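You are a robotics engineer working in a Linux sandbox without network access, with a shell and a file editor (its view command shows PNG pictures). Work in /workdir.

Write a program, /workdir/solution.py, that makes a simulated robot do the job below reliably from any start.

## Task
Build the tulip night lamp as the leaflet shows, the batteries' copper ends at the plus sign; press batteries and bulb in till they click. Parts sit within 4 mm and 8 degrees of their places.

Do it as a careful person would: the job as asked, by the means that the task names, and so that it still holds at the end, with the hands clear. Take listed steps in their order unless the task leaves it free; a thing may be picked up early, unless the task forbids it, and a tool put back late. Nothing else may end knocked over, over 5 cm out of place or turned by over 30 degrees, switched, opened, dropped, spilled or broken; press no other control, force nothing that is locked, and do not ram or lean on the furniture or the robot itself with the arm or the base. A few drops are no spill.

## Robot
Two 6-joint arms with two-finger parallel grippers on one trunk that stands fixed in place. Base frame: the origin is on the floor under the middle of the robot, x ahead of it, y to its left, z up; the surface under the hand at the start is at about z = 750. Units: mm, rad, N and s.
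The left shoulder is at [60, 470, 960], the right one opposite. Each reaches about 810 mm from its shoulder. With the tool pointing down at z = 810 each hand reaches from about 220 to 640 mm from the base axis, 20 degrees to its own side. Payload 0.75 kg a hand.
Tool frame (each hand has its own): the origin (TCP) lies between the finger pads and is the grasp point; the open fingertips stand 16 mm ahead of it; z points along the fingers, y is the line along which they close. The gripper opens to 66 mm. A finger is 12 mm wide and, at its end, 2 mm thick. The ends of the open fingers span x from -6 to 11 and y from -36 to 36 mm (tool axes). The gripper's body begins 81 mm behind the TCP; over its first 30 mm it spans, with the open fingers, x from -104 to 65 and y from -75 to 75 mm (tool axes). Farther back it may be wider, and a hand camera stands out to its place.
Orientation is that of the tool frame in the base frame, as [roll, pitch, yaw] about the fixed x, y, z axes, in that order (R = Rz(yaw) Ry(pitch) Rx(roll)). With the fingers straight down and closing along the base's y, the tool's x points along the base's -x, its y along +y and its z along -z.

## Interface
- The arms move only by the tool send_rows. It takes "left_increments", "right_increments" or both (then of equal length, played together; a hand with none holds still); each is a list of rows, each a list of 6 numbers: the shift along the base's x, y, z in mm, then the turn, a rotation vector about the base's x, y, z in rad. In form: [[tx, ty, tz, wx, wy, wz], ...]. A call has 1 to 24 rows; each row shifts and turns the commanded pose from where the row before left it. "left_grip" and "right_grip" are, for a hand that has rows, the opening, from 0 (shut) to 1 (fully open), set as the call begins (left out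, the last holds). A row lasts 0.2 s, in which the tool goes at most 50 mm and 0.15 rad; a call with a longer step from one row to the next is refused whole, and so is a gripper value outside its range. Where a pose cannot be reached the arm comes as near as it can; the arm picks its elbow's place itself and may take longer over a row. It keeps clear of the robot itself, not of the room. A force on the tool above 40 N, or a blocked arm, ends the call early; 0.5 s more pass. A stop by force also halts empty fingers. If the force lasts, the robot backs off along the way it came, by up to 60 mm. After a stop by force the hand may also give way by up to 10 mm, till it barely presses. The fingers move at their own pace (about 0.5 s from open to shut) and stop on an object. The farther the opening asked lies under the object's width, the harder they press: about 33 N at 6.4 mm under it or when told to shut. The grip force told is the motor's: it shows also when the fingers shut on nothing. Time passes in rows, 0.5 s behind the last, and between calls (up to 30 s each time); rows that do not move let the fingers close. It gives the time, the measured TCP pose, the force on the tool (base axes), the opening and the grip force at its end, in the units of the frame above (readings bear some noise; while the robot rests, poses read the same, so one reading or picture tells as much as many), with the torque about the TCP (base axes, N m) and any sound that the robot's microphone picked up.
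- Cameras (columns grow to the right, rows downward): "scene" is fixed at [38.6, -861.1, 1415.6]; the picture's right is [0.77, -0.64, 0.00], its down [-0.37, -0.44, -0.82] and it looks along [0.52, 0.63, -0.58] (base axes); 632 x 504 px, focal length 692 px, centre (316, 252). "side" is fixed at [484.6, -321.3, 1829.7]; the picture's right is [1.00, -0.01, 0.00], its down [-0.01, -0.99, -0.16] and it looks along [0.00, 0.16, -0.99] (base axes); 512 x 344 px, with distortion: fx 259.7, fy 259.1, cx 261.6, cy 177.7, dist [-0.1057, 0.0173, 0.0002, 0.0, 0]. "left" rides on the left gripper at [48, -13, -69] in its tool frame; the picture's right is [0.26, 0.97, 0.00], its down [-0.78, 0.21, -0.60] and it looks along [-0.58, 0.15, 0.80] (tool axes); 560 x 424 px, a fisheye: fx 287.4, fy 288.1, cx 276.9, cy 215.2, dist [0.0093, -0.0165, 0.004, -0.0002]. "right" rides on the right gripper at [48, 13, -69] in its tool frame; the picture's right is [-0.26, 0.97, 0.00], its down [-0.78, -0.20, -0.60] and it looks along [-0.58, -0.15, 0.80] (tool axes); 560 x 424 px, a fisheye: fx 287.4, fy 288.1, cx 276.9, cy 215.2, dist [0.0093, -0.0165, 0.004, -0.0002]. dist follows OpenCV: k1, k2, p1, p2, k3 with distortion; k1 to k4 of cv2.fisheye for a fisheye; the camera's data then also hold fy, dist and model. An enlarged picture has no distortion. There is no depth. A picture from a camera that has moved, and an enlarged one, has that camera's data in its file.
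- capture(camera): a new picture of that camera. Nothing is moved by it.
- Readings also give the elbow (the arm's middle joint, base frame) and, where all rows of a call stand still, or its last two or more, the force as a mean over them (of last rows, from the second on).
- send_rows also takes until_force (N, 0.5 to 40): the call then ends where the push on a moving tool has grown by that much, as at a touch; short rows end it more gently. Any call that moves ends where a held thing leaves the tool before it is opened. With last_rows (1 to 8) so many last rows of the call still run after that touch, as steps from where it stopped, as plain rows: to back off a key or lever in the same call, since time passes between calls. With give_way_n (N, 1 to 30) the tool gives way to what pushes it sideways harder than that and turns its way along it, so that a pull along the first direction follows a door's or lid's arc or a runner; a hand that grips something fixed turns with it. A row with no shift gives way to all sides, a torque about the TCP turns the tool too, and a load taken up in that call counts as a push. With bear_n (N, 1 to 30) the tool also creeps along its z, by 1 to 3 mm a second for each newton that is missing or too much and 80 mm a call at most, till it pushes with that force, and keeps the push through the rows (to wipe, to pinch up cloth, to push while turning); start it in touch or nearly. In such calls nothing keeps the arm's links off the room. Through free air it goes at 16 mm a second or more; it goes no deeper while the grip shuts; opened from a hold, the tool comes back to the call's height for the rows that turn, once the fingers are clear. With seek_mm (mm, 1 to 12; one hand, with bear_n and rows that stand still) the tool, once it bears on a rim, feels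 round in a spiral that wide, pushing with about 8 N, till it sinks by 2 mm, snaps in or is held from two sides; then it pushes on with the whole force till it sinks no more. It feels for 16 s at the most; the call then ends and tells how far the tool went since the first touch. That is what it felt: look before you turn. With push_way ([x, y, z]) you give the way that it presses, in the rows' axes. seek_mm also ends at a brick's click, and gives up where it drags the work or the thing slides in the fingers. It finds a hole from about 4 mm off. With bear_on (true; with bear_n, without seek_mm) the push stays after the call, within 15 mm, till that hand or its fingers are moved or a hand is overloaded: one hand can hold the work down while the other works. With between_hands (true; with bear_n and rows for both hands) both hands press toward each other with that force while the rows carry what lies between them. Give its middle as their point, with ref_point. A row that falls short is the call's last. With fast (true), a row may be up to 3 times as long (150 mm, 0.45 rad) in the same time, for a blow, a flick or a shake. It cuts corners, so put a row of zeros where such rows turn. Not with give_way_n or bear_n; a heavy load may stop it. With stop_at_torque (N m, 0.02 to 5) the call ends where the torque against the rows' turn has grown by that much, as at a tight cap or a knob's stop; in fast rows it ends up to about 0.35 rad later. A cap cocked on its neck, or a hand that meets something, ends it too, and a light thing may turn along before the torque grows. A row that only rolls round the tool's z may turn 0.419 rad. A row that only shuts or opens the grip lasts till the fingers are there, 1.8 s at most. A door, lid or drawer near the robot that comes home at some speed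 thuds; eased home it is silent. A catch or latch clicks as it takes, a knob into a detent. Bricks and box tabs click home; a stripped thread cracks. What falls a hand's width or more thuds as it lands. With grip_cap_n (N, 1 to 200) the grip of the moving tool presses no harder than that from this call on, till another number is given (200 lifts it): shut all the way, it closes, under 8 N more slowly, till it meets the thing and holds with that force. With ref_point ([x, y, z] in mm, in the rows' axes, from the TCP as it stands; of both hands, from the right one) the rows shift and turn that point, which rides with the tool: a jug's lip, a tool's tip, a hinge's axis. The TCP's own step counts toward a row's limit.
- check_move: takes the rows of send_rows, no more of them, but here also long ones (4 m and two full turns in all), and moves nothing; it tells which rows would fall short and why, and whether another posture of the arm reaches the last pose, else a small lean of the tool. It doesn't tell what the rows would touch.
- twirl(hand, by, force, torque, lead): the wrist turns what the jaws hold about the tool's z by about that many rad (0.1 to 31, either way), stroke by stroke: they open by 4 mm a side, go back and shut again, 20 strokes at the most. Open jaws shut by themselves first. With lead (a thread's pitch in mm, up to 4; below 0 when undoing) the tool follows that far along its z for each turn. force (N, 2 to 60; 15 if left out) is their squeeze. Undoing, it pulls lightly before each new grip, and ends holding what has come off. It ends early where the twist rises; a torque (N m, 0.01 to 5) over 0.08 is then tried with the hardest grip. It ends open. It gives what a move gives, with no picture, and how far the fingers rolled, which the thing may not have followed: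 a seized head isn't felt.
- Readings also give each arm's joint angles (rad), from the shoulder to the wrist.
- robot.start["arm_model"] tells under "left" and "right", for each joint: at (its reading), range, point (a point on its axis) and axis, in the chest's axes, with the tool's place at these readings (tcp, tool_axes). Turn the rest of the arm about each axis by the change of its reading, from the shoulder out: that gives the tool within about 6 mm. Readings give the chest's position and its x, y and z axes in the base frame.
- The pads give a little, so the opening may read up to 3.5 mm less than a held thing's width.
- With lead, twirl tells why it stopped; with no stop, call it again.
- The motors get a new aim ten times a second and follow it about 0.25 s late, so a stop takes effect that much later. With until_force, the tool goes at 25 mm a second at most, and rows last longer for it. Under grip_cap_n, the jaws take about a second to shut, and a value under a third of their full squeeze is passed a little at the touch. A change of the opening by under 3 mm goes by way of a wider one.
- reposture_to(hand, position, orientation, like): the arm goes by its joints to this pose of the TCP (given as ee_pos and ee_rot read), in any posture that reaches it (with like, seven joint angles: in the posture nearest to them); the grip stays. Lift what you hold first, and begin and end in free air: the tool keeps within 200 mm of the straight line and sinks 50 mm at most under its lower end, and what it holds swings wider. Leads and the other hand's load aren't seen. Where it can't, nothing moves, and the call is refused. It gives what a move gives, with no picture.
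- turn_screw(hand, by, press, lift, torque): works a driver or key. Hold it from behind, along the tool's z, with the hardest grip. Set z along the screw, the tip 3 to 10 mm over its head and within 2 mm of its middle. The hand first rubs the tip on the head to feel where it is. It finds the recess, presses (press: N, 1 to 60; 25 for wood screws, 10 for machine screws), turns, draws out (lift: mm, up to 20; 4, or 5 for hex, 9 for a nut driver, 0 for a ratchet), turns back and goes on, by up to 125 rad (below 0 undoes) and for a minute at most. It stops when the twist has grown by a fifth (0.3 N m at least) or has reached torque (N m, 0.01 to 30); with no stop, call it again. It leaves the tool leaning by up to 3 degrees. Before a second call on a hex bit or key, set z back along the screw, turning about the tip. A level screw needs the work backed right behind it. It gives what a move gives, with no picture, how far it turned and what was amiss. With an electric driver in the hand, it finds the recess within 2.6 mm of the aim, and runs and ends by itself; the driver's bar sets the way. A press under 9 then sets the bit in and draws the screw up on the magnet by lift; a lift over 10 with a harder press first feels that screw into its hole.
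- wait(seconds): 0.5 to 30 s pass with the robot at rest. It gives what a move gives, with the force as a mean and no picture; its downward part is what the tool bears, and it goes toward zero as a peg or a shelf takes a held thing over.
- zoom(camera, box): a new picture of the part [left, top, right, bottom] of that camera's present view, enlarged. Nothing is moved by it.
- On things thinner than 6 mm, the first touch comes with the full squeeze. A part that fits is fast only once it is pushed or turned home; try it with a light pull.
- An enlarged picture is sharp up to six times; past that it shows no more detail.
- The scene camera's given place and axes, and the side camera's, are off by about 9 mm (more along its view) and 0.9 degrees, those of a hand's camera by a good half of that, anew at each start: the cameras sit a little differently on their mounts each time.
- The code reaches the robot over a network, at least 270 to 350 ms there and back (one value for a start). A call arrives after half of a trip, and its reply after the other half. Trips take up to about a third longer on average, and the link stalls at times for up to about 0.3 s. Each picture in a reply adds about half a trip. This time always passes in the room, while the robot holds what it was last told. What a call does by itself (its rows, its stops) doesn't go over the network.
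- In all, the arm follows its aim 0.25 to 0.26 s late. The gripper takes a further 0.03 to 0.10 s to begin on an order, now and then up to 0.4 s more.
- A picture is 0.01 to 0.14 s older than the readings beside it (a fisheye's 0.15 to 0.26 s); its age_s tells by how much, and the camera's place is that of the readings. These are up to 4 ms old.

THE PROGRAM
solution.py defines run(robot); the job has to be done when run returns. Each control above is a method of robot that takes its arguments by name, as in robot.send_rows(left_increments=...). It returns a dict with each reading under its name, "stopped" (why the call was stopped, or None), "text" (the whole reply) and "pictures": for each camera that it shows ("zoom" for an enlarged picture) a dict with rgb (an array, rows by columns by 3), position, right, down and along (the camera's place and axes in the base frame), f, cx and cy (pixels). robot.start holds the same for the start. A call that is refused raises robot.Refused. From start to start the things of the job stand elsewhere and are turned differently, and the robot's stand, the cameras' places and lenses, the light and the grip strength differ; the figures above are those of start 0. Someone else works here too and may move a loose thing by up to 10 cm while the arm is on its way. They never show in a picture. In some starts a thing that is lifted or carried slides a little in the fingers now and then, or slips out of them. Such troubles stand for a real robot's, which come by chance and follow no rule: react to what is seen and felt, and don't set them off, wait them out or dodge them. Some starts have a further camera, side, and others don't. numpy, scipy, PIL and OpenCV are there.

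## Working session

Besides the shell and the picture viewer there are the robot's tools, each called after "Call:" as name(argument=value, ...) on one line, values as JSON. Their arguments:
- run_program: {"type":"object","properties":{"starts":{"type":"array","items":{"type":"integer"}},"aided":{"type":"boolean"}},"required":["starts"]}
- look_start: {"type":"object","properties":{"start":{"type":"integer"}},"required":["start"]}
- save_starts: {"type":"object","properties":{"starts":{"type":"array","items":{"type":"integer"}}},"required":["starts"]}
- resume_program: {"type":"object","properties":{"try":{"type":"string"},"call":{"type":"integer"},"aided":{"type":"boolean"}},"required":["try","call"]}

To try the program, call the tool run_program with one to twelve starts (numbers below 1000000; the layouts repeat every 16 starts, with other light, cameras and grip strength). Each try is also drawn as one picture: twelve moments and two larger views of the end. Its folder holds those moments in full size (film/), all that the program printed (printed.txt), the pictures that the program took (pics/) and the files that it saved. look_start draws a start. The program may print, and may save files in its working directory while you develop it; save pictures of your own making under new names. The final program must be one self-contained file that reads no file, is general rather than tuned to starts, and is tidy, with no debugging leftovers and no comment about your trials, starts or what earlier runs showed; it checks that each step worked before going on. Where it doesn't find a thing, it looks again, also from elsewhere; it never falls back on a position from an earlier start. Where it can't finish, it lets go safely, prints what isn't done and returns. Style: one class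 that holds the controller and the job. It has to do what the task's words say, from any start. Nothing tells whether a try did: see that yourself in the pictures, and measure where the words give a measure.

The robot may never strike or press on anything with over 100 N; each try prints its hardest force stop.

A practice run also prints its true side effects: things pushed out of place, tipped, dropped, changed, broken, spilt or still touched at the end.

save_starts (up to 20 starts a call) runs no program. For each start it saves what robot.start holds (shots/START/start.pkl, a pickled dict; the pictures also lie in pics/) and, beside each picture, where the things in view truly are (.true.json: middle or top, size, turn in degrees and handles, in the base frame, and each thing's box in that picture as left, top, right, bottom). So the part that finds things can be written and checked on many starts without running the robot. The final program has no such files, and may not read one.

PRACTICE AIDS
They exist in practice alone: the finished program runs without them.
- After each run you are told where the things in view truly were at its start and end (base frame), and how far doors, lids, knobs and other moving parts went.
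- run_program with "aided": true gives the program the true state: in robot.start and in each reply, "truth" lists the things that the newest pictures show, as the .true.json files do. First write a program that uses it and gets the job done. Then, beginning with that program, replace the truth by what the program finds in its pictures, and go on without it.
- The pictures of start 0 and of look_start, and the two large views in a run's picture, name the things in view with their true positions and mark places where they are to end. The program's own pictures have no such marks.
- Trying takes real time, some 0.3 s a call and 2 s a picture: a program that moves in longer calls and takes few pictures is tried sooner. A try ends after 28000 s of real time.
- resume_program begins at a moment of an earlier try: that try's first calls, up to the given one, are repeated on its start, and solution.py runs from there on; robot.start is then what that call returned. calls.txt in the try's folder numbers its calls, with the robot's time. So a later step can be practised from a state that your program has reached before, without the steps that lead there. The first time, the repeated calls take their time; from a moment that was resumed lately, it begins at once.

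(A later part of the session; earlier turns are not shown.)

View /workdir/runs/002_start0/pics/005_zoom.png

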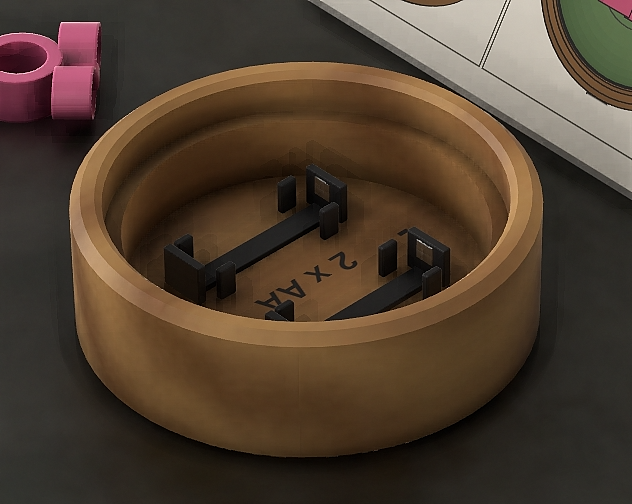

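View /workdir/runs/002_start0/pics/006_zoom.png

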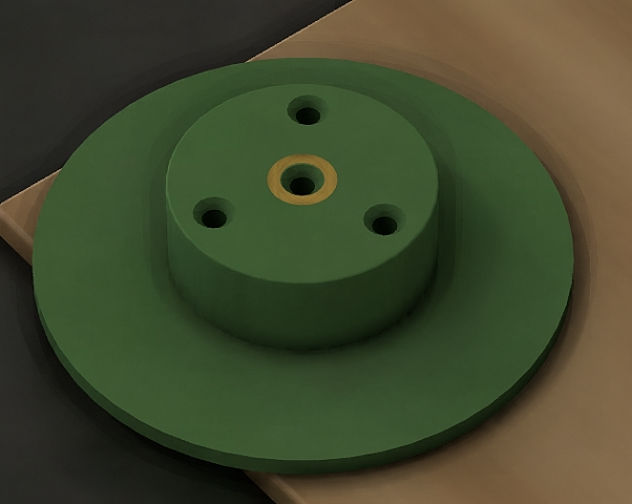

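View /workdir/runs/002_start0/pics/007_zoom.png

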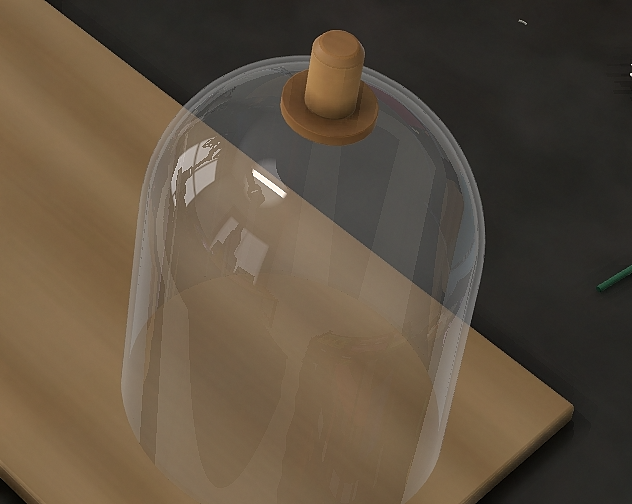

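View /workdir/runs/002_start0/pics/008_zoom.png

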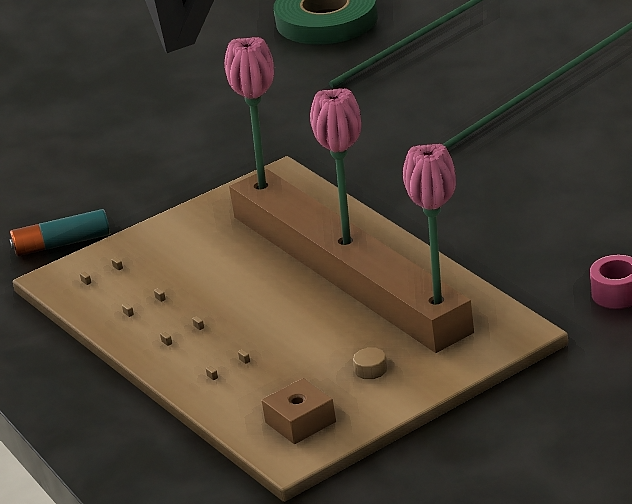

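View /workdir/runs/002_start0/pics/009_zoom.png

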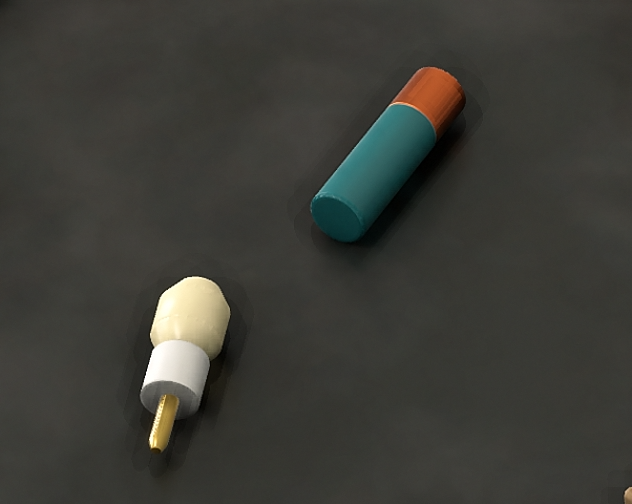

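View /workdir/runs/002_start0/pics/010_zoom.png

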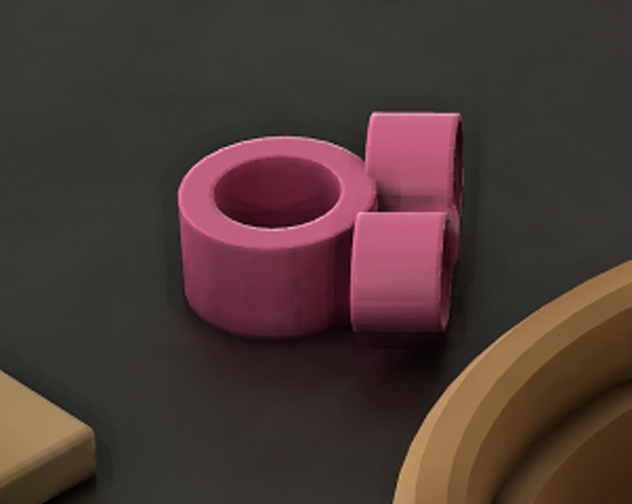

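View /workdir/runs/002_start0/film.png

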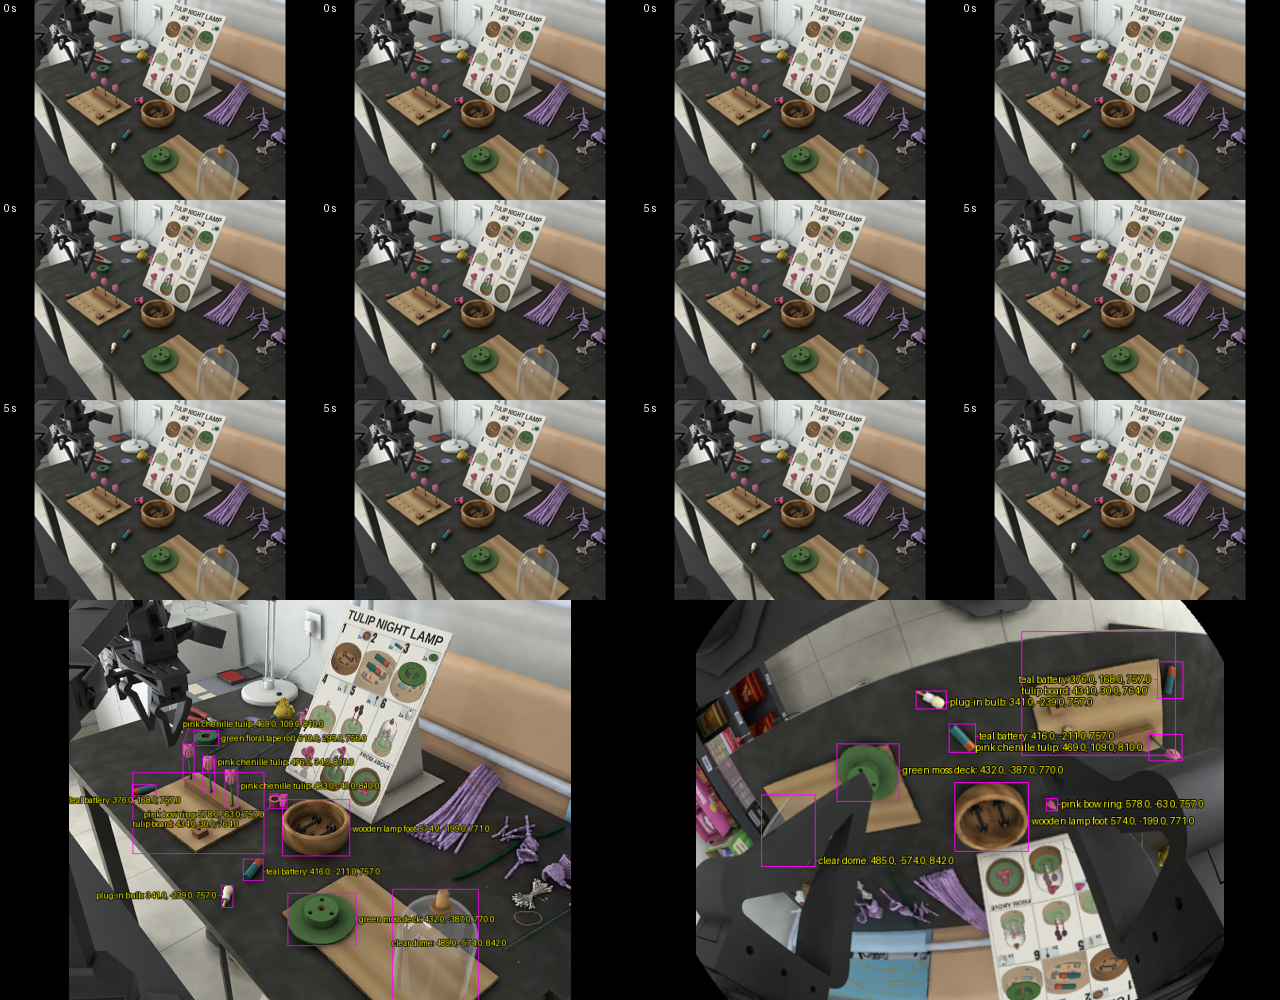

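```bash
cd /workdir; cat > tools_list.py <<'EOF'
import json,pickle,glob,numpy as np
from PIL import Image
for s in range(16):
    st=pickle.load(open(f'shots/{s}/start.pkl','rb'))
    things={}
    print('=== start',s,list(st['pictures']),st['left_ee_pos'],st['right_ee_pos'],st['left_ee_rot'],st['right_ee_rot'],st['chest position'],st['chest axes'])
    for c,p in st['pictures'].items():
        print('  ',c,p['rgb'].shape,p['position'],p['along'],p['f'],p.get('dist'))
    for f in glob.glob(f'shots/{s}/pics/*.true.json'):
        for t in json.load(open(f))['things']:
            things[(t['name'],tuple(t['centre']))]=t
    for k,t in sorted(things.items()):
        print('    ',t['name'],t['centre'],t['size'],t['yaw'],t['tilt'],t['foot_top_z'])
for g in range(4):
    im=Image.new('RGB',(1280,1024))
    for i in range(4):
        a=Image.open(f'shots/{g*4+i}/pics/000_scene.png')
        im.paste(a,((i%2)*640,(i//2)*512))
    im.save(f'pics/scenes{g}.png')
EOF
python3 tools_list.py
```

```text
=== start 0 ['scene', 'right', 'left', 'side'] [342.1, 90.0, 1039.6] [302.0, -185.1, 1074.9] [3.131, -0.009, 3.14] [-3.133, -0.007, -3.142] [-0.1, 0.0, 959.8] [[1.0, -0.0002, 0.0], [0.0002, 1.0, 0.0], [0.0, 0.0, 1.0]]
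   scene (504, 632, 3) [  38.6 -861.1 1415.6] [ 0.5234  0.6273 -0.5766] 692.4 None
   right (424, 560, 3) [ 254.3 -172.2 1145. ] [ 0.5726 -0.1593 -0.8043] 287.4 [ 0.0093 -0.0165  0.004  -0.0002]
   left (424, 560, 3) [ 295.5   76.5 1108.9] [ 0.5707  0.1605 -0.8053] 287.4 [ 0.0093 -0.0165  0.004  -0.0002]
   side (344, 512, 3) [ 484.6 -321.3 1829.7] [ 0.0021  0.1579 -0.9874] 259.7 [-0.1057  0.0173  0.0002  0.      0.    ]
     clear dome [485.0, -574.0, 842.0] [111.0, 111.0, 168.0] -80.0 0 [758.0, 925.0]
     green floral tape roll [610.0, 295.0, 756.0] [62.0, 62.0, 12.0] -90.0 0 [750.0, 762.0]
     green moss deck [432.0, -387.0, 770.0] [112.0, 112.0, 25.0] -43.0 0 [758.0, 783.0]
     pink bow ring [578.0, -63.0, 757.0] [44.0, 35.0, 15.0] 49.0 0 [750.0, 765.0]
     pink chenille tulip [469.0, 109.0, 810.0] [26.0, 26.0, 105.0] -85.0 3 [757.0, 864.0]
     pink chenille tulip [476.0, 34.0, 810.0] [26.0, 26.0, 105.0] -85.0 3 [757.0, 864.0]
     pink chenille tulip [483.0, -40.0, 810.0] [26.0, 26.0, 105.0] -85.0 3 [757.0, 864.0]
     plug-in bulb [341.0, -239.0, 757.0] [16.0, 16.0, 46.0] 136.0 85 [746.0, 768.0]
     teal battery [376.0, 168.0, 757.0] [50.0, 14.0, 14.0] 165.0 0 [750.0, 764.0]
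     teal battery [416.0, -211.0, 757.0] [50.0, 14.0, 14.0] 26.0 0 [750.0, 764.0]
     tulip board [434.0, 30.0, 764.0] [240.0, 170.0, 28.0] -85.0 0 [750.0, 778.0]
     wooden lamp foot [574.0, -199.0, 771.0] [132.0, 132.0, 43.0] -176.0 0 [750.0, 793.0]
=== start 1 ['scene', 'right', 'left', 'side'] [361.5, 210.9, 1060.0] [330.6, -126.6, 1046.2] [3.133, -0.009, 3.14] [-3.131, -0.008, -3.14] [0.1, -0.1, 960.0] [[1.0, 0.0, 0.0], [0.0, 1.0, 0.0], [0.0, 0.0, 1.0]]
   scene (504, 632, 3) [   2.2  326.7 1627.3] [ 0.3852 -0.3734 -0.8439] 623.9 None
   right (424, 560, 3) [ 283.9 -113.4 1116.3] [ 0.5707 -0.1609 -0.8053] 287.4 [ 0.0093 -0.0165  0.004  -0.0002]
   left (424, 560, 3) [ 313.9  198.1 1129.6] [ 0.5707  0.1578 -0.8059] 287.4 [ 0.0093 -0.0165  0.004  -0.0002]
   side (344, 512, 3) [   8.4 -135.3 2079.7] [ 0.2981  0.0831 -0.9509] 429.8 [-0.1057  0.0173  0.0002  0.      0.    ]
     clear dome [395.0, -330.0, 842.0] [111.0, 111.0, 168.0] 0.0 0 [758.0, 925.0]
     dome board [315.0, -268.0, 754.0] [310.0, 170.0, 8.0] -89.0 0 [750.0, 758.0]
     green floral tape roll [510.0, 395.0, 756.0] [62.0, 62.0, 12.0] -90.0 0 [750.0, 762.0]
     green moss deck [331.0, -147.0, 770.0] [112.0, 112.0, 25.0] -23.0 0 [758.0, 783.0]
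     night lamp leaflet [710.0, 15.0, 926.0] [280.0, 243.0, 352.0] -90.0 0 [750.0, 1102.0]
     pink bow ring [330.0, -39.0, 757.0] [44.0, 35.0, 15.0] -3.0 0 [750.0, 765.0]
     pink chenille tulip [378.0, 65.0, 810.0] [26.0, 26.0, 105.0] -90.0 3 [757.0, 864.0]
     pink chenille tulip [378.0, 140.0, 810.0] [26.0, 26.0, 105.0] -90.0 3 [757.0, 864.0]
     pink chenille tulip [378.0, 215.0, 810.0] [26.0, 26.0, 105.0] -90.0 3 [757.0, 864.0]
     plug-in bulb [392.0, 315.0, 757.0] [16.0, 16.0, 46.0] -56.0 85 [746.0, 768.0]
     teal battery [228.0, 53.0, 757.0] [50.0, 14.0, 14.0] 73.0 141 [747.0, 767.0]
     teal battery [255.0, 229.0, 765.0] [50.0, 14.0, 14.0] -150.0 0 [758.0, 772.0]
     tulip board [335.0, 140.0, 764.0] [240.0, 170.0, 28.0] -90.0 0 [750.0, 778.0]
     wooden lamp foot [492.0, -62.0, 771.0] [132.0, 132.0, 43.0] 180.0 0 [750.0, 793.0]
=== start 2 ['scene', 'right', 'left', 'side'] [342.1, 91.5, 1018.5] [406.1, -235.3, 1033.2] [3.132, -0.007, 3.14] [-3.136, -0.008, 3.141] [-0.1, 0.1, 959.9] [[1.0, 0.0, 0.0], [0.0, 1.0, 0.0], [0.0, 0.0, 1.0]]
   scene (504, 632, 3) [ 707.6  471.6 1466. ] [-0.371  -0.5934 -0.7143] 622.5 None
   right (424, 560, 3) [ 359.3 -222.7 1103.3] [ 0.5704 -0.1572 -0.8062] 287.4 [ 0.0093 -0.0165  0.004  -0.0002]
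   left (424, 560, 3) [ 295.1   78.7 1087.7] [ 0.5711  0.161  -0.8049] 287.4 [ 0.0093 -0.0165  0.004  -0.0002]
   side (344, 512, 3) [ 1.0000e+00 -3.3620e+02  2.1262e+03] [ 0.3309  0.1231 -0.9356] 429.8 [-0.1057  0.0173  0.0002  0.      0.    ]
     clear dome [452.0, -523.0, 842.0] [111.0, 111.0, 168.0] 63.0 0 [758.0, 925.0]
     dome board [451.0, -432.0, 754.0] [310.0, 170.0, 8.0] -97.0 0 [750.0, 758.0]
     green floral tape roll [610.0, 295.0, 756.0] [62.0, 62.0, 12.0] -90.0 0 [750.0, 762.0]
     green moss deck [461.0, -371.0, 770.0] [112.0, 112.0, 25.0] -113.0 0 [758.0, 783.0]
     night lamp leaflet [727.0, -105.0, 926.0] [280.0, 243.0, 352.0] -97.0 0 [750.0, 1102.0]
     pink bow ring [356.0, -162.0, 757.0] [44.0, 35.0, 15.0] 1.0 0 [750.0, 765.0]
     pink chenille tulip [462.0, 117.0, 810.0] [26.0, 26.0, 105.0] -87.0 3 [757.0, 864.0]
     pink chenille tulip [466.0, 42.0, 810.0] [26.0, 26.0, 105.0] -87.0 3 [757.0, 864.0]
     pink chenille tulip [469.0, -33.0, 810.0] [26.0, 26.0, 105.0] -87.0 3 [757.0, 864.0]
     plug-in bulb [589.0, -319.0, 757.0] [16.0, 16.0, 46.0] 134.0 85 [746.0, 768.0]
     teal battery [411.0, 173.0, 762.0] [50.0, 14.0, 14.0] -102.0 13 [750.0, 775.0]
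     teal battery [412.0, 242.0, 757.0] [50.0, 14.0, 14.0] -13.0 0 [750.0, 764.0]
     tulip board [423.0, 40.0, 764.0] [240.0, 170.0, 28.0] -87.0 0 [750.0, 778.0]
     wooden lamp foot [489.0, -175.0, 771.0] [132.0, 132.0, 43.0] -88.0 0 [750.0, 793.0]
=== start 3 ['scene', 'right', 'left', 'side'] [325.8, 139.6, 1032.6] [313.4, -165.4, 1084.5] [3.131, -0.007, 3.14] [-3.135, -0.007, -3.14] [0.0, -0.1, 959.9] [[1.0, -0.0002, 0.0], [0.0002, 1.0, 0.0], [0.0, 0.0, 1.0]]
   scene (504, 632, 3) [ 157.1 -752.5 1542.4] [ 0.2235  0.6113 -0.7591] 570.3 None
   right (424, 560, 3) [ 265.5 -151.8 1154.6] [ 0.5721 -0.1589 -0.8046] 287.4 [ 0.0093 -0.0165  0.004  -0.0002]
   left (424, 560, 3) [ 278.6  125.6 1102.2] [ 0.5717  0.1589 -0.8049] 287.4 [ 0.0093 -0.0165  0.004  -0.0002]
   side (344, 512, 3) [-116.  -128.  2066.8] [ 0.377  -0.0202 -0.926 ] 429.8 [-0.1057  0.0173  0.0002  0.      0.    ]
     clear dome [539.0, -327.0, 834.0] [111.0, 111.0, 168.0] -15.0 0 [750.0, 917.0]
     green floral tape roll [510.0, 295.0, 756.0] [62.0, 62.0, 12.0] -90.0 0 [750.0, 762.0]
     green moss deck [379.0, -483.0, 770.0] [112.0, 112.0, 25.0] -87.0 0 [758.0, 783.0]
     pink bow ring [504.0, -23.0, 757.0] [44.0, 35.0, 15.0] 175.0 0 [750.0, 765.0]
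     pink chenille tulip [355.0, -32.0, 810.0] [26.0, 26.0, 105.0] -94.0 3 [757.0, 864.0]
     pink chenille tulip [360.0, 43.0, 810.0] [26.0, 26.0, 105.0] -94.0 3 [757.0, 864.0]
     pink chenille tulip [365.0, 118.0, 810.0] [26.0, 26.0, 105.0] -94.0 3 [757.0, 864.0]
     pliers [548.0, 398.0, 758.0] [173.0, 40.0, 16.0] -80.0 1 [748.0, 767.0]
     plug-in bulb [297.0, 10.0, 765.0] [16.0, 16.0, 46.0] -7.0 85 [754.0, 776.0]
     spare glue stick [475.0, 420.0, 753.0] [100.0, 7.0, 7.0] -86.0 0 [750.0, 757.0]
     teal battery [390.0, 197.0, 757.0] [50.0, 14.0, 14.0] 118.0 75 [749.0, 766.0]
     teal battery [444.0, -209.0, 757.0] [50.0, 14.0, 14.0] 63.0 0 [750.0, 764.0]
     tulip board [317.0, 46.0, 764.0] [240.0, 170.0, 28.0] -94.0 0 [750.0, 778.0]
     wooden lamp foot [314.0, -198.0, 771.0] [132.0, 132.0, 43.0] 130.0 0 [750.0, 793.0]
=== start 4 ['scene', 'right', 'left', 'side'] [343.0, 87.4, 979.3] [382.2, -234.3, 1059.5] [3.129, -0.009, 3.14] [-3.135, -0.003, -3.14] [-0.0, -0.0, 960.0] [[1.0, -0.0002, 0.0], [0.0002, 1.0, 0.0], [0.0, 0.0, 1.0]]
   scene (504, 632, 3) [ 877.6  -81.4 1630.2] [-0.5854 -0.0795 -0.8069] 553.6 None
   right (424, 560, 3) [ 335.  -220.8 1129.3] [ 0.5743 -0.1554 -0.8038] 287.4 [ 0.0093 -0.0165  0.004  -0.0002]
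   left (424, 560, 3) [ 295.2   74.  1048.5] [ 0.5708  0.1635 -0.8046] 287.4 [ 0.0093 -0.0165  0.004  -0.0002]
   side (344, 512, 3) [  90.9 -236.5 1790.8] [ 0.2989  0.1321 -0.9451] 366.6 [-0.1057  0.0173  0.0002  0.      0.    ]
     clear dome [300.0, -516.0, 842.0] [111.0, 111.0, 168.0] -6.0 0 [758.0, 925.0]
     dome board [317.0, -404.0, 754.0] [310.0, 170.0, 8.0] -92.0 0 [750.0, 758.0]
     green floral tape roll [510.0, 345.0, 756.0] [62.0, 62.0, 12.0] -90.0 0 [750.0, 762.0]
     green moss deck [282.0, -330.0, 770.0] [112.0, 112.0, 25.0] 128.0 0 [758.0, 783.0]
     night lamp leaflet [741.0, -47.0, 926.0] [280.0, 243.0, 352.0] -89.0 0 [750.0, 1102.0]
     pink bow ring [480.0, -158.0, 757.0] [44.0, 35.0, 15.0] -94.0 0 [750.0, 765.0]
     pink chenille tulip [356.0, 172.0, 810.0] [26.0, 26.0, 105.0] -87.0 3 [757.0, 864.0]
     pink chenille tulip [360.0, 97.0, 810.0] [26.0, 26.0, 105.0] -87.0 3 [757.0, 864.0]
     pink chenille tulip [364.0, 22.0, 810.0] [26.0, 26.0, 105.0] -87.0 3 [757.0, 864.0]
     pink pipe cleaner flower [608.0, 180.0, 769.0] [75.0, 78.0, 271.0] -84.0 83 [705.0, 833.0]
     plug-in bulb [286.0, 154.0, 765.0] [16.0, 16.0, 46.0] 4.0 85 [754.0, 776.0]
     teal battery [271.0, 212.0, 765.0] [50.0, 14.0, 14.0] 58.0 0 [758.0, 772.0]
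     teal battery [418.0, 81.0, 762.0] [50.0, 14.0, 14.0] -11.0 13 [749.0, 774.0]
     tulip board [318.0, 95.0, 764.0] [240.0, 170.0, 28.0] -87.0 0 [750.0, 778.0]
     wooden lamp foot [292.0, -141.0, 771.0] [132.0, 132.0, 43.0] -162.0 0 [750.0, 793.0]
=== start 5 ['scene', 'right', 'left', 'side'] [348.1, 66.0, 1004.1] [352.2, -225.1, 1059.0] [3.129, -0.007, 3.14] [-3.135, -0.01, -3.142] [0.0, 0.1, 959.9] [[1.0, -0.0002, 0.0], [0.0002, 1.0, 0.0], [0.0, 0.0, 1.0]]
   scene (504, 632, 3) [ -10.3 -950.  1375.8] [ 0.439   0.7484 -0.4971] 561.5 None
   right (424, 560, 3) [ 305.6 -212.1 1129.4] [ 0.5687 -0.1592 -0.807 ] 287.4 [ 0.0093 -0.0165  0.004  -0.0002]
   left (424, 560, 3) [ 300.4   53.1 1073.6] [ 0.5721  0.1613 -0.8042] 287.4 [ 0.0093 -0.0165  0.004  -0.0002]
   side (344, 512, 3) [  33.5 -634.7 2089.5] [ 0.2548  0.3415 -0.9047] 429.8 [-0.1057  0.0173  0.0002  0.      0.    ]
     clear dome [460.0, -567.0, 841.0] [111.0, 111.0, 168.0] -18.0 8 [748.0, 933.0]
     dome board [357.0, -475.0, 754.0] [310.0, 170.0, 8.0] -88.0 0 [750.0, 758.0]
     green floral tape roll [510.0, 295.0, 756.0] [62.0, 62.0, 12.0] -90.0 0 [750.0, 762.0]
     green moss deck [416.0, -392.0, 770.0] [112.0, 112.0, 25.0] 18.0 0 [758.0, 783.0]
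     night lamp leaflet [721.0, -102.0, 926.0] [280.0, 243.0, 352.0] -89.0 0 [750.0, 1102.0]
     pink bow ring [286.0, -292.0, 757.0] [44.0, 35.0, 15.0] -31.0 0 [750.0, 765.0]
     pink chenille tulip [343.0, 150.0, 810.0] [26.0, 26.0, 105.0] -83.0 3 [757.0, 864.0]
     pink chenille tulip [353.0, 76.0, 810.0] [26.0, 26.0, 105.0] -83.0 3 [757.0, 864.0]
     pink chenille tulip [363.0, 1.0, 810.0] [26.0, 26.0, 105.0] -83.0 3 [757.0, 864.0]
     pink pipe cleaner flower [608.0, 130.0, 769.0] [75.0, 78.0, 271.0] -84.0 83 [705.0, 833.0]
     plug-in bulb [276.0, 160.0, 765.0] [16.0, 16.0, 46.0] 87.0 85 [755.0, 775.0]
     teal battery [251.0, -169.0, 757.0] [50.0, 14.0, 14.0] -81.0 0 [750.0, 764.0]
     teal battery [412.0, 69.0, 762.0] [50.0, 14.0, 14.0] 10.0 13 [750.0, 774.0]
     tulip board [311.0, 70.0, 764.0] [240.0, 170.0, 28.0] -83.0 0 [750.0, 778.0]
     wooden lamp foot [482.0, -217.0, 771.0] [132.0, 132.0, 43.0] 79.0 0 [750.0, 793.0]
=== start 6 ['scene', 'right', 'left', 'side'] [341.4, 92.8, 979.0] [358.8, -215.1, 1038.0] [3.131, -0.008, 3.14] [-3.137, -0.011, -3.14] [-0.1, -0.1, 959.9] [[1.0, -0.0002, 0.0], [0.0002, 1.0, 0.0], [0.0, 0.0, 1.0]]
   scene (504, 632, 3) [ 833.3 -562.1 1616.7] [-0.4397  0.4036 -0.8023] 492.0 None
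   right (424, 560, 3) [ 312.3 -201.3 1108.4] [ 0.5684 -0.1552 -0.8079] 287.4 [ 0.0093 -0.0165  0.004  -0.0002]
   left (424, 560, 3) [ 293.4   79.5 1048.3] [ 0.5697  0.1607 -0.806 ] 287.4 [ 0.0093 -0.0165  0.004  -0.0002]
   side (344, 512, 3) [ 225.    42.2 1782. ] [ 0.2055 -0.1743 -0.963 ] 365.5 [-0.1057  0.0173  0.0002  0.      0.    ]
     clear dome [397.0, -516.0, 842.0] [111.0, 111.0, 168.0] -95.0 0 [758.0, 925.0]
     dome board [465.0, -449.0, 754.0] [310.0, 170.0, 8.0] -89.0 0 [750.0, 758.0]
     green floral tape roll [610.0, 295.0, 756.0] [62.0, 62.0, 12.0] -90.0 0 [750.0, 762.0]
     green moss deck [591.0, -358.0, 767.0] [112.0, 112.0, 25.0] -29.0 5 [748.0, 786.0]
     pink bow ring [417.0, -152.0, 757.0] [44.0, 35.0, 15.0] 142.0 0 [750.0, 765.0]
     pink chenille tulip [440.0, 96.0, 810.0] [26.0, 26.0, 105.0] -86.0 3 [757.0, 864.0]
     pink chenille tulip [446.0, 22.0, 810.0] [26.0, 26.0, 105.0] -86.0 3 [757.0, 864.0]
     pink chenille tulip [451.0, -53.0, 810.0] [26.0, 26.0, 105.0] -86.0 3 [757.0, 864.0]
     plug-in bulb [399.0, 13.0, 765.0] [16.0, 16.0, 46.0] -12.0 85 [754.0, 776.0]
     teal battery [423.0, 227.0, 757.0] [50.0, 14.0, 14.0] -47.0 0 [750.0, 764.0]
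     teal battery [582.0, -17.0, 757.0] [50.0, 14.0, 14.0] -71.0 0 [750.0, 764.0]
     tulip board [403.0, 19.0, 764.0] [240.0, 170.0, 28.0] -86.0 0 [750.0, 778.0]
     wooden lamp foot [566.0, -191.0, 771.0] [132.0, 132.0, 43.0] -90.0 0 [750.0, 793.0]
=== start 7 ['scene', 'right', 'left', 'side'] [277.0, 87.8, 1067.8] [375.3, -184.4, 1012.7] [3.131, -0.005, 3.142] [-3.133, -0.01, -3.138] [-0.1, 0.0, 960.1] [[1.0, 0.0, 0.0], [0.0, 1.0, 0.0], [0.0, 0.0, 1.0]]
   scene (504, 632, 3) [ 219.5 -776.2 1344.7] [ 0.2015  0.7893 -0.58  ] 592.5 None
   right (424, 560, 3) [ 327.8 -171.3 1082.8] [ 0.5691 -0.1588 -0.8067] 287.4 [ 0.0093 -0.0165  0.004  -0.0002]
   left (424, 560, 3) [ 229.4   73.9 1137. ] [ 0.5739  0.1603 -0.8031] 287.4 [ 0.0093 -0.0165  0.004  -0.0002]
   side (344, 512, 3) [ 648.6   21.3 1731.1] [-0.3341 -0.1314 -0.9333] 384.6 [-0.1057  0.0173  0.0002  0.      0.    ]
     clear dome [546.0, -305.0, 834.0] [111.0, 111.0, 168.0] 91.0 0 [750.0, 917.0]
     dome board [335.0, -389.0, 754.0] [310.0, 170.0, 8.0] -96.0 0 [750.0, 758.0]
     green moss deck [327.0, -336.0, 770.0] [112.0, 112.0, 25.0] -157.0 0 [758.0, 783.0]
     night lamp leaflet [722.0, -42.0, 926.0] [280.0, 243.0, 352.0] -89.0 0 [750.0, 1102.0]
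     pink bow ring [344.0, -136.0, 757.0] [44.0, 35.0, 15.0] 0.0 0 [750.0, 765.0]
     pink chenille tulip [338.0, -34.0, 810.0] [26.0, 26.0, 105.0] -91.0 3 [757.0, 864.0]
     pink chenille tulip [339.0, 41.0, 810.0] [26.0, 26.0, 105.0] -91.0 3 [757.0, 864.0]
     pink chenille tulip [340.0, 116.0, 810.0] [26.0, 26.0, 105.0] -91.0 3 [757.0, 864.0]
     plug-in bulb [355.0, -227.0, 761.0] [16.0, 16.0, 46.0] 13.0 63 [743.0, 780.0]
     teal battery [281.0, -6.0, 765.0] [50.0, 14.0, 14.0] -91.0 0 [758.0, 772.0]
     teal battery [384.0, 307.0, 757.0] [50.0, 14.0, 14.0] -145.0 0 [750.0, 764.0]
     tulip board [297.0, 41.0, 764.0] [240.0, 170.0, 28.0] -91.0 0 [750.0, 778.0]
     wooden lamp foot [495.0, -137.0, 771.0] [132.0, 132.0, 43.0] -180.0 0 [750.0, 793.0]
=== start 8 ['scene', 'right', 'left', 'side'] [341.1, 94.7, 1031.6] [363.5, -207.2, 1005.7] [3.131, -0.007, 3.14] [-3.133, -0.007, 3.141] [0.2, 0.3, 960.0] [[1.0, -0.0002, 0.0], [0.0002, 1.0, 0.0], [0.0, 0.0, 1.0]]
   scene (504, 632, 3) [  182.  -1020.5  1373.3] [ 0.2942  0.8108 -0.5059] 616.7 None
   right (424, 560, 3) [ 316.4 -194.2 1075.6] [ 0.5712 -0.1593 -0.8053] 287.4 [ 0.0093 -0.0165  0.004  -0.0002]
   left (424, 560, 3) [ 293.7   82.1 1101.1] [ 0.5706  0.1598 -0.8055] 287.4 [ 0.0093 -0.0165  0.004  -0.0002]
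   side (344, 512, 3) [ -95.5 -454.7 2100.1] [ 0.4412  0.1985 -0.8752] 429.8 [-0.1057  0.0173  0.0002  0.      0.    ]
     clear dome [528.0, -593.0, 842.0] [111.0, 111.0, 168.0] -162.0 0 [758.0, 926.0]
     dome board [448.0, -488.0, 754.0] [310.0, 170.0, 8.0] -92.0 0 [750.0, 758.0]
     green floral tape roll [610.0, 295.0, 756.0] [62.0, 62.0, 12.0] -90.0 0 [750.0, 762.0]
     green moss deck [416.0, -406.0, 770.0] [112.0, 112.0, 25.0] 44.0 0 [758.0, 783.0]
     night lamp leaflet [750.0, -97.0, 926.0] [280.0, 243.0, 352.0] -88.0 0 [750.0, 1102.0]
     pink bow ring [357.0, 113.0, 765.0] [44.0, 35.0, 15.0] 124.0 0 [758.0, 773.0]
     pink chenille tulip [478.0, -35.0, 810.0] [26.0, 26.0, 105.0] -90.0 3 [757.0, 864.0]
     pink chenille tulip [478.0, 40.0, 810.0] [26.0, 26.0, 105.0] -90.0 3 [757.0, 864.0]
     pink chenille tulip [478.0, 115.0, 810.0] [26.0, 26.0, 105.0] -90.0 3 [757.0, 864.0]
     plug-in bulb [543.0, -28.0, 757.0] [16.0, 16.0, 46.0] 106.0 85 [746.0, 768.0]
     teal battery [372.0, -189.0, 757.0] [50.0, 14.0, 14.0] 108.0 0 [750.0, 764.0]
     teal battery [455.0, 173.0, 757.0] [50.0, 14.0, 14.0] 180.0 0 [750.0, 764.0]
     tulip board [435.0, 40.0, 764.0] [240.0, 170.0, 28.0] -90.0 0 [750.0, 778.0]
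     wooden lamp foot [512.0, -204.0, 771.0] [132.0, 132.0, 43.0] 125.0 0 [750.0, 793.0]
=== start 9 ['scene', 'right', 'left', 'side'] [347.2, 67.8, 1030.5] [344.5, -237.0, 1097.4] [3.129, -0.01, 3.14] [-3.138, -0.005, -3.142] [-0.0, -0.1, 960.0] [[1.0, -0.0002, 0.0], [0.0002, 1.0, 0.0], [0.0, 0.0, 1.0]]
   scene (504, 632, 3) [ 702.2 -559.3 1622.7] [-0.3535  0.4624 -0.8132] 453.0 None
   right (424, 560, 3) [ 297.  -224.5 1167.9] [ 0.5732 -0.1542 -0.8048] 287.4 [ 0.0093 -0.0165  0.004  -0.0002]
   left (424, 560, 3) [ 300.7   54.9 1100.1] [ 0.5692  0.1627 -0.806 ] 287.4 [ 0.0093 -0.0165  0.004  -0.0002]
   side (344, 512, 3) [  31.1 -131.9 1769.9] [ 0.3258 -0.0073 -0.9454] 397.5 [-0.1057  0.0173  0.0002  0.      0.    ]
     clear dome [383.0, -495.0, 842.0] [111.0, 111.0, 168.0] -122.0 0 [758.0, 925.0]
     dome board [354.0, -409.0, 754.0] [310.0, 170.0, 8.0] -89.0 0 [750.0, 758.0]
     green floral tape roll [510.0, 345.0, 756.0] [62.0, 62.0, 12.0] -90.0 0 [750.0, 762.0]
     green moss deck [452.0, -253.0, 769.0] [112.0, 112.0, 25.0] 168.0 7 [749.0, 789.0]
     night lamp leaflet [698.0, -47.0, 926.0] [280.0, 243.0, 352.0] -92.0 0 [750.0, 1102.0]
     pink bow ring [421.0, -58.0, 757.0] [44.0, 35.0, 15.0] 166.0 0 [750.0, 765.0]
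     pink chenille tulip [368.0, 21.0, 810.0] [26.0, 26.0, 105.0] -91.0 3 [757.0, 864.0]
     pink chenille tulip [369.0, 96.0, 810.0] [26.0, 26.0, 105.0] -91.0 3 [757.0, 864.0]
     pink chenille tulip [370.0, 171.0, 810.0] [26.0, 26.0, 105.0] -91.0 3 [757.0, 864.0]
     plug-in bulb [467.0, 1.0, 757.0] [16.0, 16.0, 46.0] 75.0 85 [746.0, 768.0]
     teal battery [254.0, -50.0, 757.0] [50.0, 14.0, 14.0] 38.0 0 [750.0, 764.0]
     teal battery [266.0, 207.0, 765.0] [50.0, 14.0, 14.0] 31.0 0 [758.0, 772.0]
     tulip board [326.0, 96.0, 764.0] [240.0, 170.0, 28.0] -91.0 0 [750.0, 778.0]
     wooden lamp foot [295.0, -169.0, 771.0] [132.0, 132.0, 43.0] -87.0 0 [750.0, 793.0]
=== start 10 ['scene', 'right', 'left', 'side'] [277.7, 83.5, 1053.7] [332.2, -254.9, 1104.8] [3.133, -0.005, 3.14] [-3.135, -0.004, 3.14] [0.1, 0.1, 960.1] [[1.0, -0.0002, 0.0], [0.0002, 1.0, 0.0], [0.0, 0.0, 1.0]]
   scene (504, 632, 3) [  58.4 -942.4 1400.1] [ 0.4912  0.6976 -0.5216] 614.6 None
   right (424, 560, 3) [ 285.2 -241.2 1175. ] [ 0.5739 -0.1576 -0.8036] 287.4 [ 0.0093 -0.0165  0.004  -0.0002]
   left (424, 560, 3) [ 229.5   70.2 1122.9] [ 0.5734  0.16   -0.8035] 287.4 [ 0.0093 -0.0165  0.004  -0.0002]
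   side (344, 512, 3) [ 499.7 -248.2 1846.6] [-0.0824  0.0669 -0.9943] 264.5 [-0.1057  0.0173  0.0002  0.      0.    ]
     clear dome [582.0, -571.0, 840.0] [111.0, 111.0, 168.0] 101.0 7 [749.0, 931.0]
     green moss deck [410.0, -416.0, 770.0] [112.0, 112.0, 25.0] 80.0 0 [758.0, 783.0]
     pink bow ring [374.0, 137.0, 757.0] [44.0, 35.0, 15.0] 67.0 0 [750.0, 765.0]
     pink chenille tulip [478.0, -85.0, 810.0] [26.0, 26.0, 105.0] -90.0 3 [757.0, 864.0]
     pink chenille tulip [478.0, -10.0, 810.0] [26.0, 26.0, 105.0] -90.0 3 [757.0, 864.0]
     pink chenille tulip [478.0, 65.0, 810.0] [26.0, 26.0, 105.0] -90.0 3 [757.0, 864.0]
     plug-in bulb [433.0, -252.0, 757.0] [16.0, 16.0, 46.0] 0.0 85 [746.0, 768.0]
     teal battery [389.0, -199.0, 757.0] [50.0, 14.0, 14.0] 72.0 0 [750.0, 764.0]
     teal battery [557.0, 21.0, 757.0] [50.0, 14.0, 14.0] -94.0 98 [749.0, 765.0]
     tulip board [435.0, -10.0, 764.0] [240.0, 170.0, 28.0] -90.0 0 [750.0, 778.0]
     wooden lamp foot [585.0, -230.0, 771.0] [132.0, 132.0, 43.0] -99.0 0 [750.0, 793.0]
=== start 11 ['scene', 'right', 'left', 'side'] [353.7, 5.5, 976.9] [316.4, -340.2, 1104.3] [3.128, -0.009, 3.14] [-3.138, -0.009, -3.14] [0.0, -0.0, 960.1] [[1.0, -0.0002, 0.0], [0.0002, 1.0, 0.0], [0.0, 0.0, 1.0]]
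   scene (504, 632, 3) [  135.  -1035.6  1397.3] [ 0.2547  0.781  -0.5702] 660.6 None
   right (424, 560, 3) [ 268.7 -326.9 1174.6] [ 0.5712 -0.1551 -0.8059] 287.4 [ 0.0093 -0.0165  0.004  -0.0002]
   left (424, 560, 3) [ 306.3   -8.7 1046.2] [ 0.5713  0.1629 -0.8044] 287.4 [ 0.0093 -0.0165  0.004  -0.0002]
   side (344, 512, 3) [ 422.9 -342.4 1802.4] [-0.1459  0.0268 -0.9889] 394.3 [-0.1057  0.0173  0.0002  0.      0.    ]
     clear dome [425.0, -650.0, 842.0] [111.0, 111.0, 168.0] -88.0 0 [758.0, 925.0]
     dome board [374.0, -544.0, 754.0] [310.0, 170.0, 8.0] -98.0 0 [750.0, 758.0]
     green floral tape roll [510.0, 245.0, 756.0] [62.0, 62.0, 12.0] -90.0 0 [750.0, 762.0]
     green moss deck [321.0, -408.0, 770.0] [112.0, 112.0, 25.0] 105.0 0 [758.0, 783.0]
     night lamp leaflet [686.0, -160.0, 926.0] [280.0, 243.0, 352.0] -87.0 0 [750.0, 1102.0]
     pink bow ring [452.0, -308.0, 757.0] [44.0, 35.0, 15.0] -95.0 0 [750.0, 765.0]
     pink chenille tulip [377.0, 48.0, 810.0] [26.0, 26.0, 105.0] -88.0 3 [757.0, 864.0]
     pink chenille tulip [379.0, -27.0, 810.0] [26.0, 26.0, 105.0] -88.0 3 [757.0, 864.0]
     pink chenille tulip [382.0, -102.0, 810.0] [26.0, 26.0, 105.0] -88.0 3 [757.0, 864.0]
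     pink pipe cleaner flower [608.0, 80.0, 769.0] [75.0, 78.0, 271.0] -84.0 83 [705.0, 833.0]
     plug-in bulb [480.0, -156.0, 757.0] [16.0, 16.0, 46.0] 36.0 85 [746.0, 768.0]
     spare glue stick [475.0, 370.0, 753.0] [100.0, 7.0, 7.0] -86.0 0 [750.0, 757.0]
     teal battery [464.0, -219.0, 757.0] [50.0, 14.0, 14.0] -159.0 0 [750.0, 764.0]
     teal battery [513.0, -89.0, 757.0] [50.0, 14.0, 14.0] 59.0 0 [750.0, 764.0]
     tulip board [337.0, -28.0, 764.0] [240.0, 170.0, 28.0] -88.0 0 [750.0, 778.0]
     wooden lamp foot [332.0, -251.0, 771.0] [132.0, 132.0, 43.0] -3.0 0 [750.0, 793.0]
=== start 12 ['scene', 'right', 'left', 'side'] [352.7, 26.1, 978.2] [304.4, -337.6, 1030.6] [3.129, -0.009, 3.14] [-3.134, -0.007, -3.14] [-0.1, 0.3, 960.2] [[1.0, 0.0, 0.0], [0.0, 1.0, 0.0], [0.0, 0.0, 1.0]]
   scene (504, 632, 3) [ -76.  -909.8 1406. ] [ 0.5087  0.6365 -0.5797] 654.1 None
   right (424, 560, 3) [ 257.4 -324.5 1100.4] [ 0.5729 -0.1571 -0.8045] 287.4 [ 0.0093 -0.0165  0.004  -0.0002]
   left (424, 560, 3) [ 305.4   13.1 1047.5] [ 0.5718  0.1617 -0.8043] 287.4 [ 0.0093 -0.0165  0.004  -0.0002]
   side (344, 512, 3) [ 174.   -90.1 1792.4] [ 0.1875 -0.056  -0.9807] 350.9 [-0.1057  0.0173  0.0002  0.      0.    ]
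     clear dome [286.0, -589.0, 842.0] [111.0, 111.0, 168.0] 75.0 0 [758.0, 925.0]
     dome board [355.0, -546.0, 754.0] [310.0, 170.0, 8.0] -94.0 0 [750.0, 758.0]
     green floral tape roll [510.0, 245.0, 756.0] [62.0, 62.0, 12.0] -90.0 0 [750.0, 762.0]
     green moss deck [439.0, -491.0, 770.0] [112.0, 112.0, 25.0] -1.0 0 [758.0, 783.0]
     night lamp leaflet [725.0, -144.0, 926.0] [280.0, 243.0, 352.0] -88.0 0 [750.0, 1102.0]
     pink bow ring [335.0, -176.0, 757.0] [44.0, 35.0, 15.0] 162.0 0 [750.0, 765.0]
     pink chenille tulip [347.0, 82.0, 810.0] [26.0, 26.0, 105.0] -80.0 3 [757.0, 864.0]
     pink chenille tulip [361.0, 9.0, 810.0] [26.0, 26.0, 105.0] -80.0 3 [757.0, 864.0]
     pink chenille tulip [374.0, -65.0, 810.0] [26.0, 26.0, 105.0] -80.0 3 [757.0, 864.0]
     pink pipe cleaner flower [608.0, 80.0, 769.0] [75.0, 78.0, 271.0] -84.0 83 [705.0, 833.0]
     plug-in bulb [333.0, -243.0, 757.0] [16.0, 16.0, 46.0] 68.0 85 [746.0, 768.0]
     spare glue stick [475.0, 370.0, 753.0] [100.0, 7.0, 7.0] -86.0 0 [750.0, 757.0]
     teal battery [291.0, -343.0, 757.0] [50.0, 14.0, 14.0] -133.0 0 [750.0, 764.0]
     teal battery [307.0, -61.0, 765.0] [50.0, 14.0, 14.0] -164.0 151 [756.0, 775.0]
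     tulip board [319.0, 1.0, 764.0] [240.0, 170.0, 28.0] -80.0 0 [750.0, 778.0]
     wooden lamp foot [478.0, -242.0, 771.0] [132.0, 132.0, 43.0] -43.0 0 [750.0, 793.0]
=== start 13 ['scene', 'right', 'left', 'side'] [398.1, 278.6, 1042.6] [270.6, -104.0, 1076.8] [3.135, -0.009, -3.142] [-3.133, -0.005, -3.14] [0.0, 0.1, 960.0] [[1.0, 0.0, 0.0], [0.0, 1.0, 0.0], [0.0, 0.0, 1.0]]
   scene (504, 632, 3) [ -69.5  438.5 1528.1] [ 0.4523 -0.5264 -0.7199] 651.3 None
   right (424, 560, 3) [ 223.5  -91.4 1146.8] [ 0.5717 -0.1592 -0.8049] 287.4 [ 0.0093 -0.0165  0.004  -0.0002]
   left (424, 560, 3) [ 351.2  266.  1111.9] [ 0.5699  0.1586 -0.8062] 287.4 [ 0.0093 -0.0165  0.004  -0.0002]
   side (344, 512, 3) [  64.3  244.1 2082.9] [ 0.2303 -0.2137 -0.9494] 429.8 [-0.1057  0.0173  0.0002  0.      0.    ]
     clear dome [514.0, -314.0, 839.0] [111.0, 111.0, 168.0] 177.0 5 [750.0, 927.0]
     green floral tape roll [510.0, 395.0, 756.0] [62.0, 62.0, 12.0] -90.0 0 [750.0, 762.0]
     green moss deck [330.0, -308.0, 770.0] [112.0, 112.0, 25.0] 140.0 0 [758.0, 783.0]
     pink bow ring [254.0, -22.0, 757.0] [44.0, 35.0, 15.0] 13.0 0 [750.0, 765.0]
     pink chenille tulip [342.0, 237.0, 810.0] [26.0, 26.0, 105.0] -87.0 3 [757.0, 864.0]
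     pink chenille tulip [346.0, 162.0, 810.0] [26.0, 26.0, 105.0] -87.0 3 [757.0, 864.0]
     pink chenille tulip [350.0, 87.0, 810.0] [26.0, 26.0, 105.0] -87.0 3 [757.0, 864.0]
     pink pipe cleaner flower [608.0, 230.0, 769.0] [75.0, 78.0, 271.0] -84.0 83 [705.0, 833.0]
     pliers [548.0, 498.0, 758.0] [173.0, 40.0, 16.0] -80.0 1 [748.0, 767.0]
     plug-in bulb [397.0, 122.0, 761.0] [16.0, 16.0, 46.0] -49.0 63 [743.0, 780.0]
     spare glue stick [475.0, 520.0, 753.0] [100.0, 7.0, 7.0] -86.0 0 [750.0, 757.0]
     teal battery [286.0, 211.0, 765.0] [50.0, 14.0, 14.0] -163.0 0 [758.0, 772.0]
     teal battery [356.0, -15.0, 757.0] [50.0, 14.0, 14.0] -37.0 176 [750.0, 765.0]
     tulip board [303.0, 160.0, 764.0] [240.0, 170.0, 28.0] -87.0 0 [750.0, 778.0]
     wooden lamp foot [438.0, -123.0, 771.0] [132.0, 132.0, 43.0] -96.0 0 [750.0, 793.0]
     yellow pipe cleaner flower [603.0, 331.0, 769.0] [75.0, 78.0, 271.0] -86.0 83 [705.0, 833.0]
=== start 14 ['scene', 'right', 'left', 'side'] [357.2, 218.4, 1005.6] [341.6, -91.6, 979.4] [3.133, -0.009, 3.141] [-3.131, -0.009, -3.14] [0.0, -0.1, 960.2] [[1.0, 0.0, 0.0], [0.0, 1.0, 0.0], [0.0, 0.0, 1.0]]
   scene (504, 632, 3) [ 941.6  661.5 1768.8] [-0.4613 -0.5041 -0.7301] 692.4 None
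   right (424, 560, 3) [ 294.7  -79.2 1049.2] [ 0.5713 -0.1591 -0.8051] 287.4 [ 0.0093 -0.0165  0.004  -0.0002]
   left (424, 560, 3) [ 310.1  205.8 1074.8] [ 0.5707  0.1589 -0.8057] 287.4 [ 0.0093 -0.0165  0.004  -0.0002]
   side (344, 512, 3) [ -12.7   -2.3 2109.7] [ 0.3221 -0.0523 -0.9453] 429.8 [-0.1057  0.0173  0.0002  0.      0.    ]
     clear dome [391.0, -428.0, 842.0] [111.0, 111.0, 168.0] 88.0 0 [758.0, 925.0]
     dome board [436.0, -328.0, 754.0] [310.0, 170.0, 8.0] -99.0 0 [750.0, 758.0]
     green floral tape roll [560.0, 445.0, 756.0] [62.0, 62.0, 12.0] -90.0 0 [750.0, 762.0]
     green moss deck [416.0, -295.0, 770.0] [112.0, 112.0, 25.0] 176.0 0 [758.0, 783.0]
     night lamp leaflet [748.0, 60.0, 926.0] [280.0, 243.0, 352.0] -91.0 0 [750.0, 1102.0]
     pink bow ring [554.0, 61.0, 757.0] [44.0, 35.0, 15.0] -84.0 0 [750.0, 765.0]
     pink chenille tulip [393.0, 114.0, 810.0] [26.0, 26.0, 105.0] -98.0 3 [757.0, 864.0]
     pink chenille tulip [404.0, 188.0, 810.0] [26.0, 26.0, 105.0] -98.0 3 [757.0, 864.0]
     pink chenille tulip [414.0, 262.0, 810.0] [26.0, 26.0, 105.0] -98.0 3 [757.0, 864.0]
     plug-in bulb [373.0, -193.0, 765.0] [16.0, 16.0, 46.0] 55.0 83 [753.0, 777.0]
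     teal battery [323.0, -123.0, 757.0] [50.0, 14.0, 14.0] -134.0 0 [750.0, 764.0]
     teal battery [393.0, 323.0, 762.0] [50.0, 14.0, 14.0] 56.0 14 [749.0, 775.0]
     tulip board [362.0, 194.0, 764.0] [240.0, 170.0, 28.0] -98.0 0 [750.0, 778.0]
     wooden lamp foot [484.0, -58.0, 771.0] [132.0, 132.0, 43.0] -87.0 0 [750.0, 793.0]
=== start 15 ['scene', 'right', 'left', 'side'] [367.3, 199.8, 1017.3] [399.8, -201.1, 980.1] [3.133, -0.01, 3.14] [-3.135, -0.007, -3.141] [0.0, -0.1, 959.9] [[1.0, 0.0, 0.0], [0.0, 1.0, 0.0], [0.0, 0.0, 1.0]]
   scene (504, 632, 3) [ 142.6 -832.2 1478.9] [ 0.2534  0.7276 -0.6374] 539.1 None
   right (424, 560, 3) [ 351.7 -187.9 1050.2] [ 0.57   -0.1592 -0.806 ] 287.4 [ 0.0093 -0.0165  0.004  -0.0002]
   left (424, 560, 3) [ 320.7  186.  1086.6] [ 0.5678  0.159  -0.8076] 287.4 [ 0.0093 -0.0165  0.004  -0.0002]
   side (344, 512, 3) [ 418.8  -84.9 1830.9] [-0.05    0.0084 -0.9987] 370.2 [-0.1057  0.0173  0.0002  0.      0.    ]
     clear dome [373.0, -506.0, 842.0] [111.0, 111.0, 168.0] 87.0 0 [758.0, 925.0]
     dome board [413.0, -445.0, 754.0] [310.0, 170.0, 8.0] -83.0 0 [750.0, 758.0]
     green floral tape roll [560.0, 345.0, 756.0] [62.0, 62.0, 12.0] -90.0 0 [750.0, 762.0]
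     green moss deck [404.0, -367.0, 770.0] [112.0, 112.0, 25.0] -83.0 0 [758.0, 783.0]
     night lamp leaflet [727.0, -39.0, 926.0] [280.0, 243.0, 352.0] -89.0 0 [750.0, 1102.0]
     pink bow ring [519.0, -101.0, 757.0] [44.0, 35.0, 15.0] -39.0 0 [750.0, 765.0]
     pink chenille tulip [428.0, 15.0, 810.0] [26.0, 26.0, 105.0] -90.0 3 [757.0, 864.0]
     pink chenille tulip [428.0, 90.0, 810.0] [26.0, 26.0, 105.0] -90.0 3 [757.0, 864.0]
     pink chenille tulip [428.0, 165.0, 810.0] [26.0, 26.0, 105.0] -90.0 3 [757.0, 864.0]
     pliers [598.0, 448.0, 758.0] [173.0, 40.0, 16.0] -80.0 1 [748.0, 767.0]
     plug-in bulb [416.0, 251.0, 757.0] [16.0, 16.0, 46.0] -67.0 85 [746.0, 768.0]
     spare glue stick [525.0, 470.0, 753.0] [100.0, 7.0, 7.0] -86.0 0 [750.0, 757.0]
     teal battery [445.0, 246.0, 757.0] [50.0, 14.0, 14.0] -138.0 69 [748.0, 766.0]
     teal battery [522.0, 60.0, 757.0] [50.0, 14.0, 14.0] 67.0 0 [750.0, 764.0]
     tulip board [385.0, 90.0, 764.0] [240.0, 170.0, 28.0] -90.0 0 [750.0, 778.0]
     wooden lamp foot [344.0, -154.0, 771.0] [132.0, 132.0, 43.0] 89.0 0 [750.0, 793.0]
```

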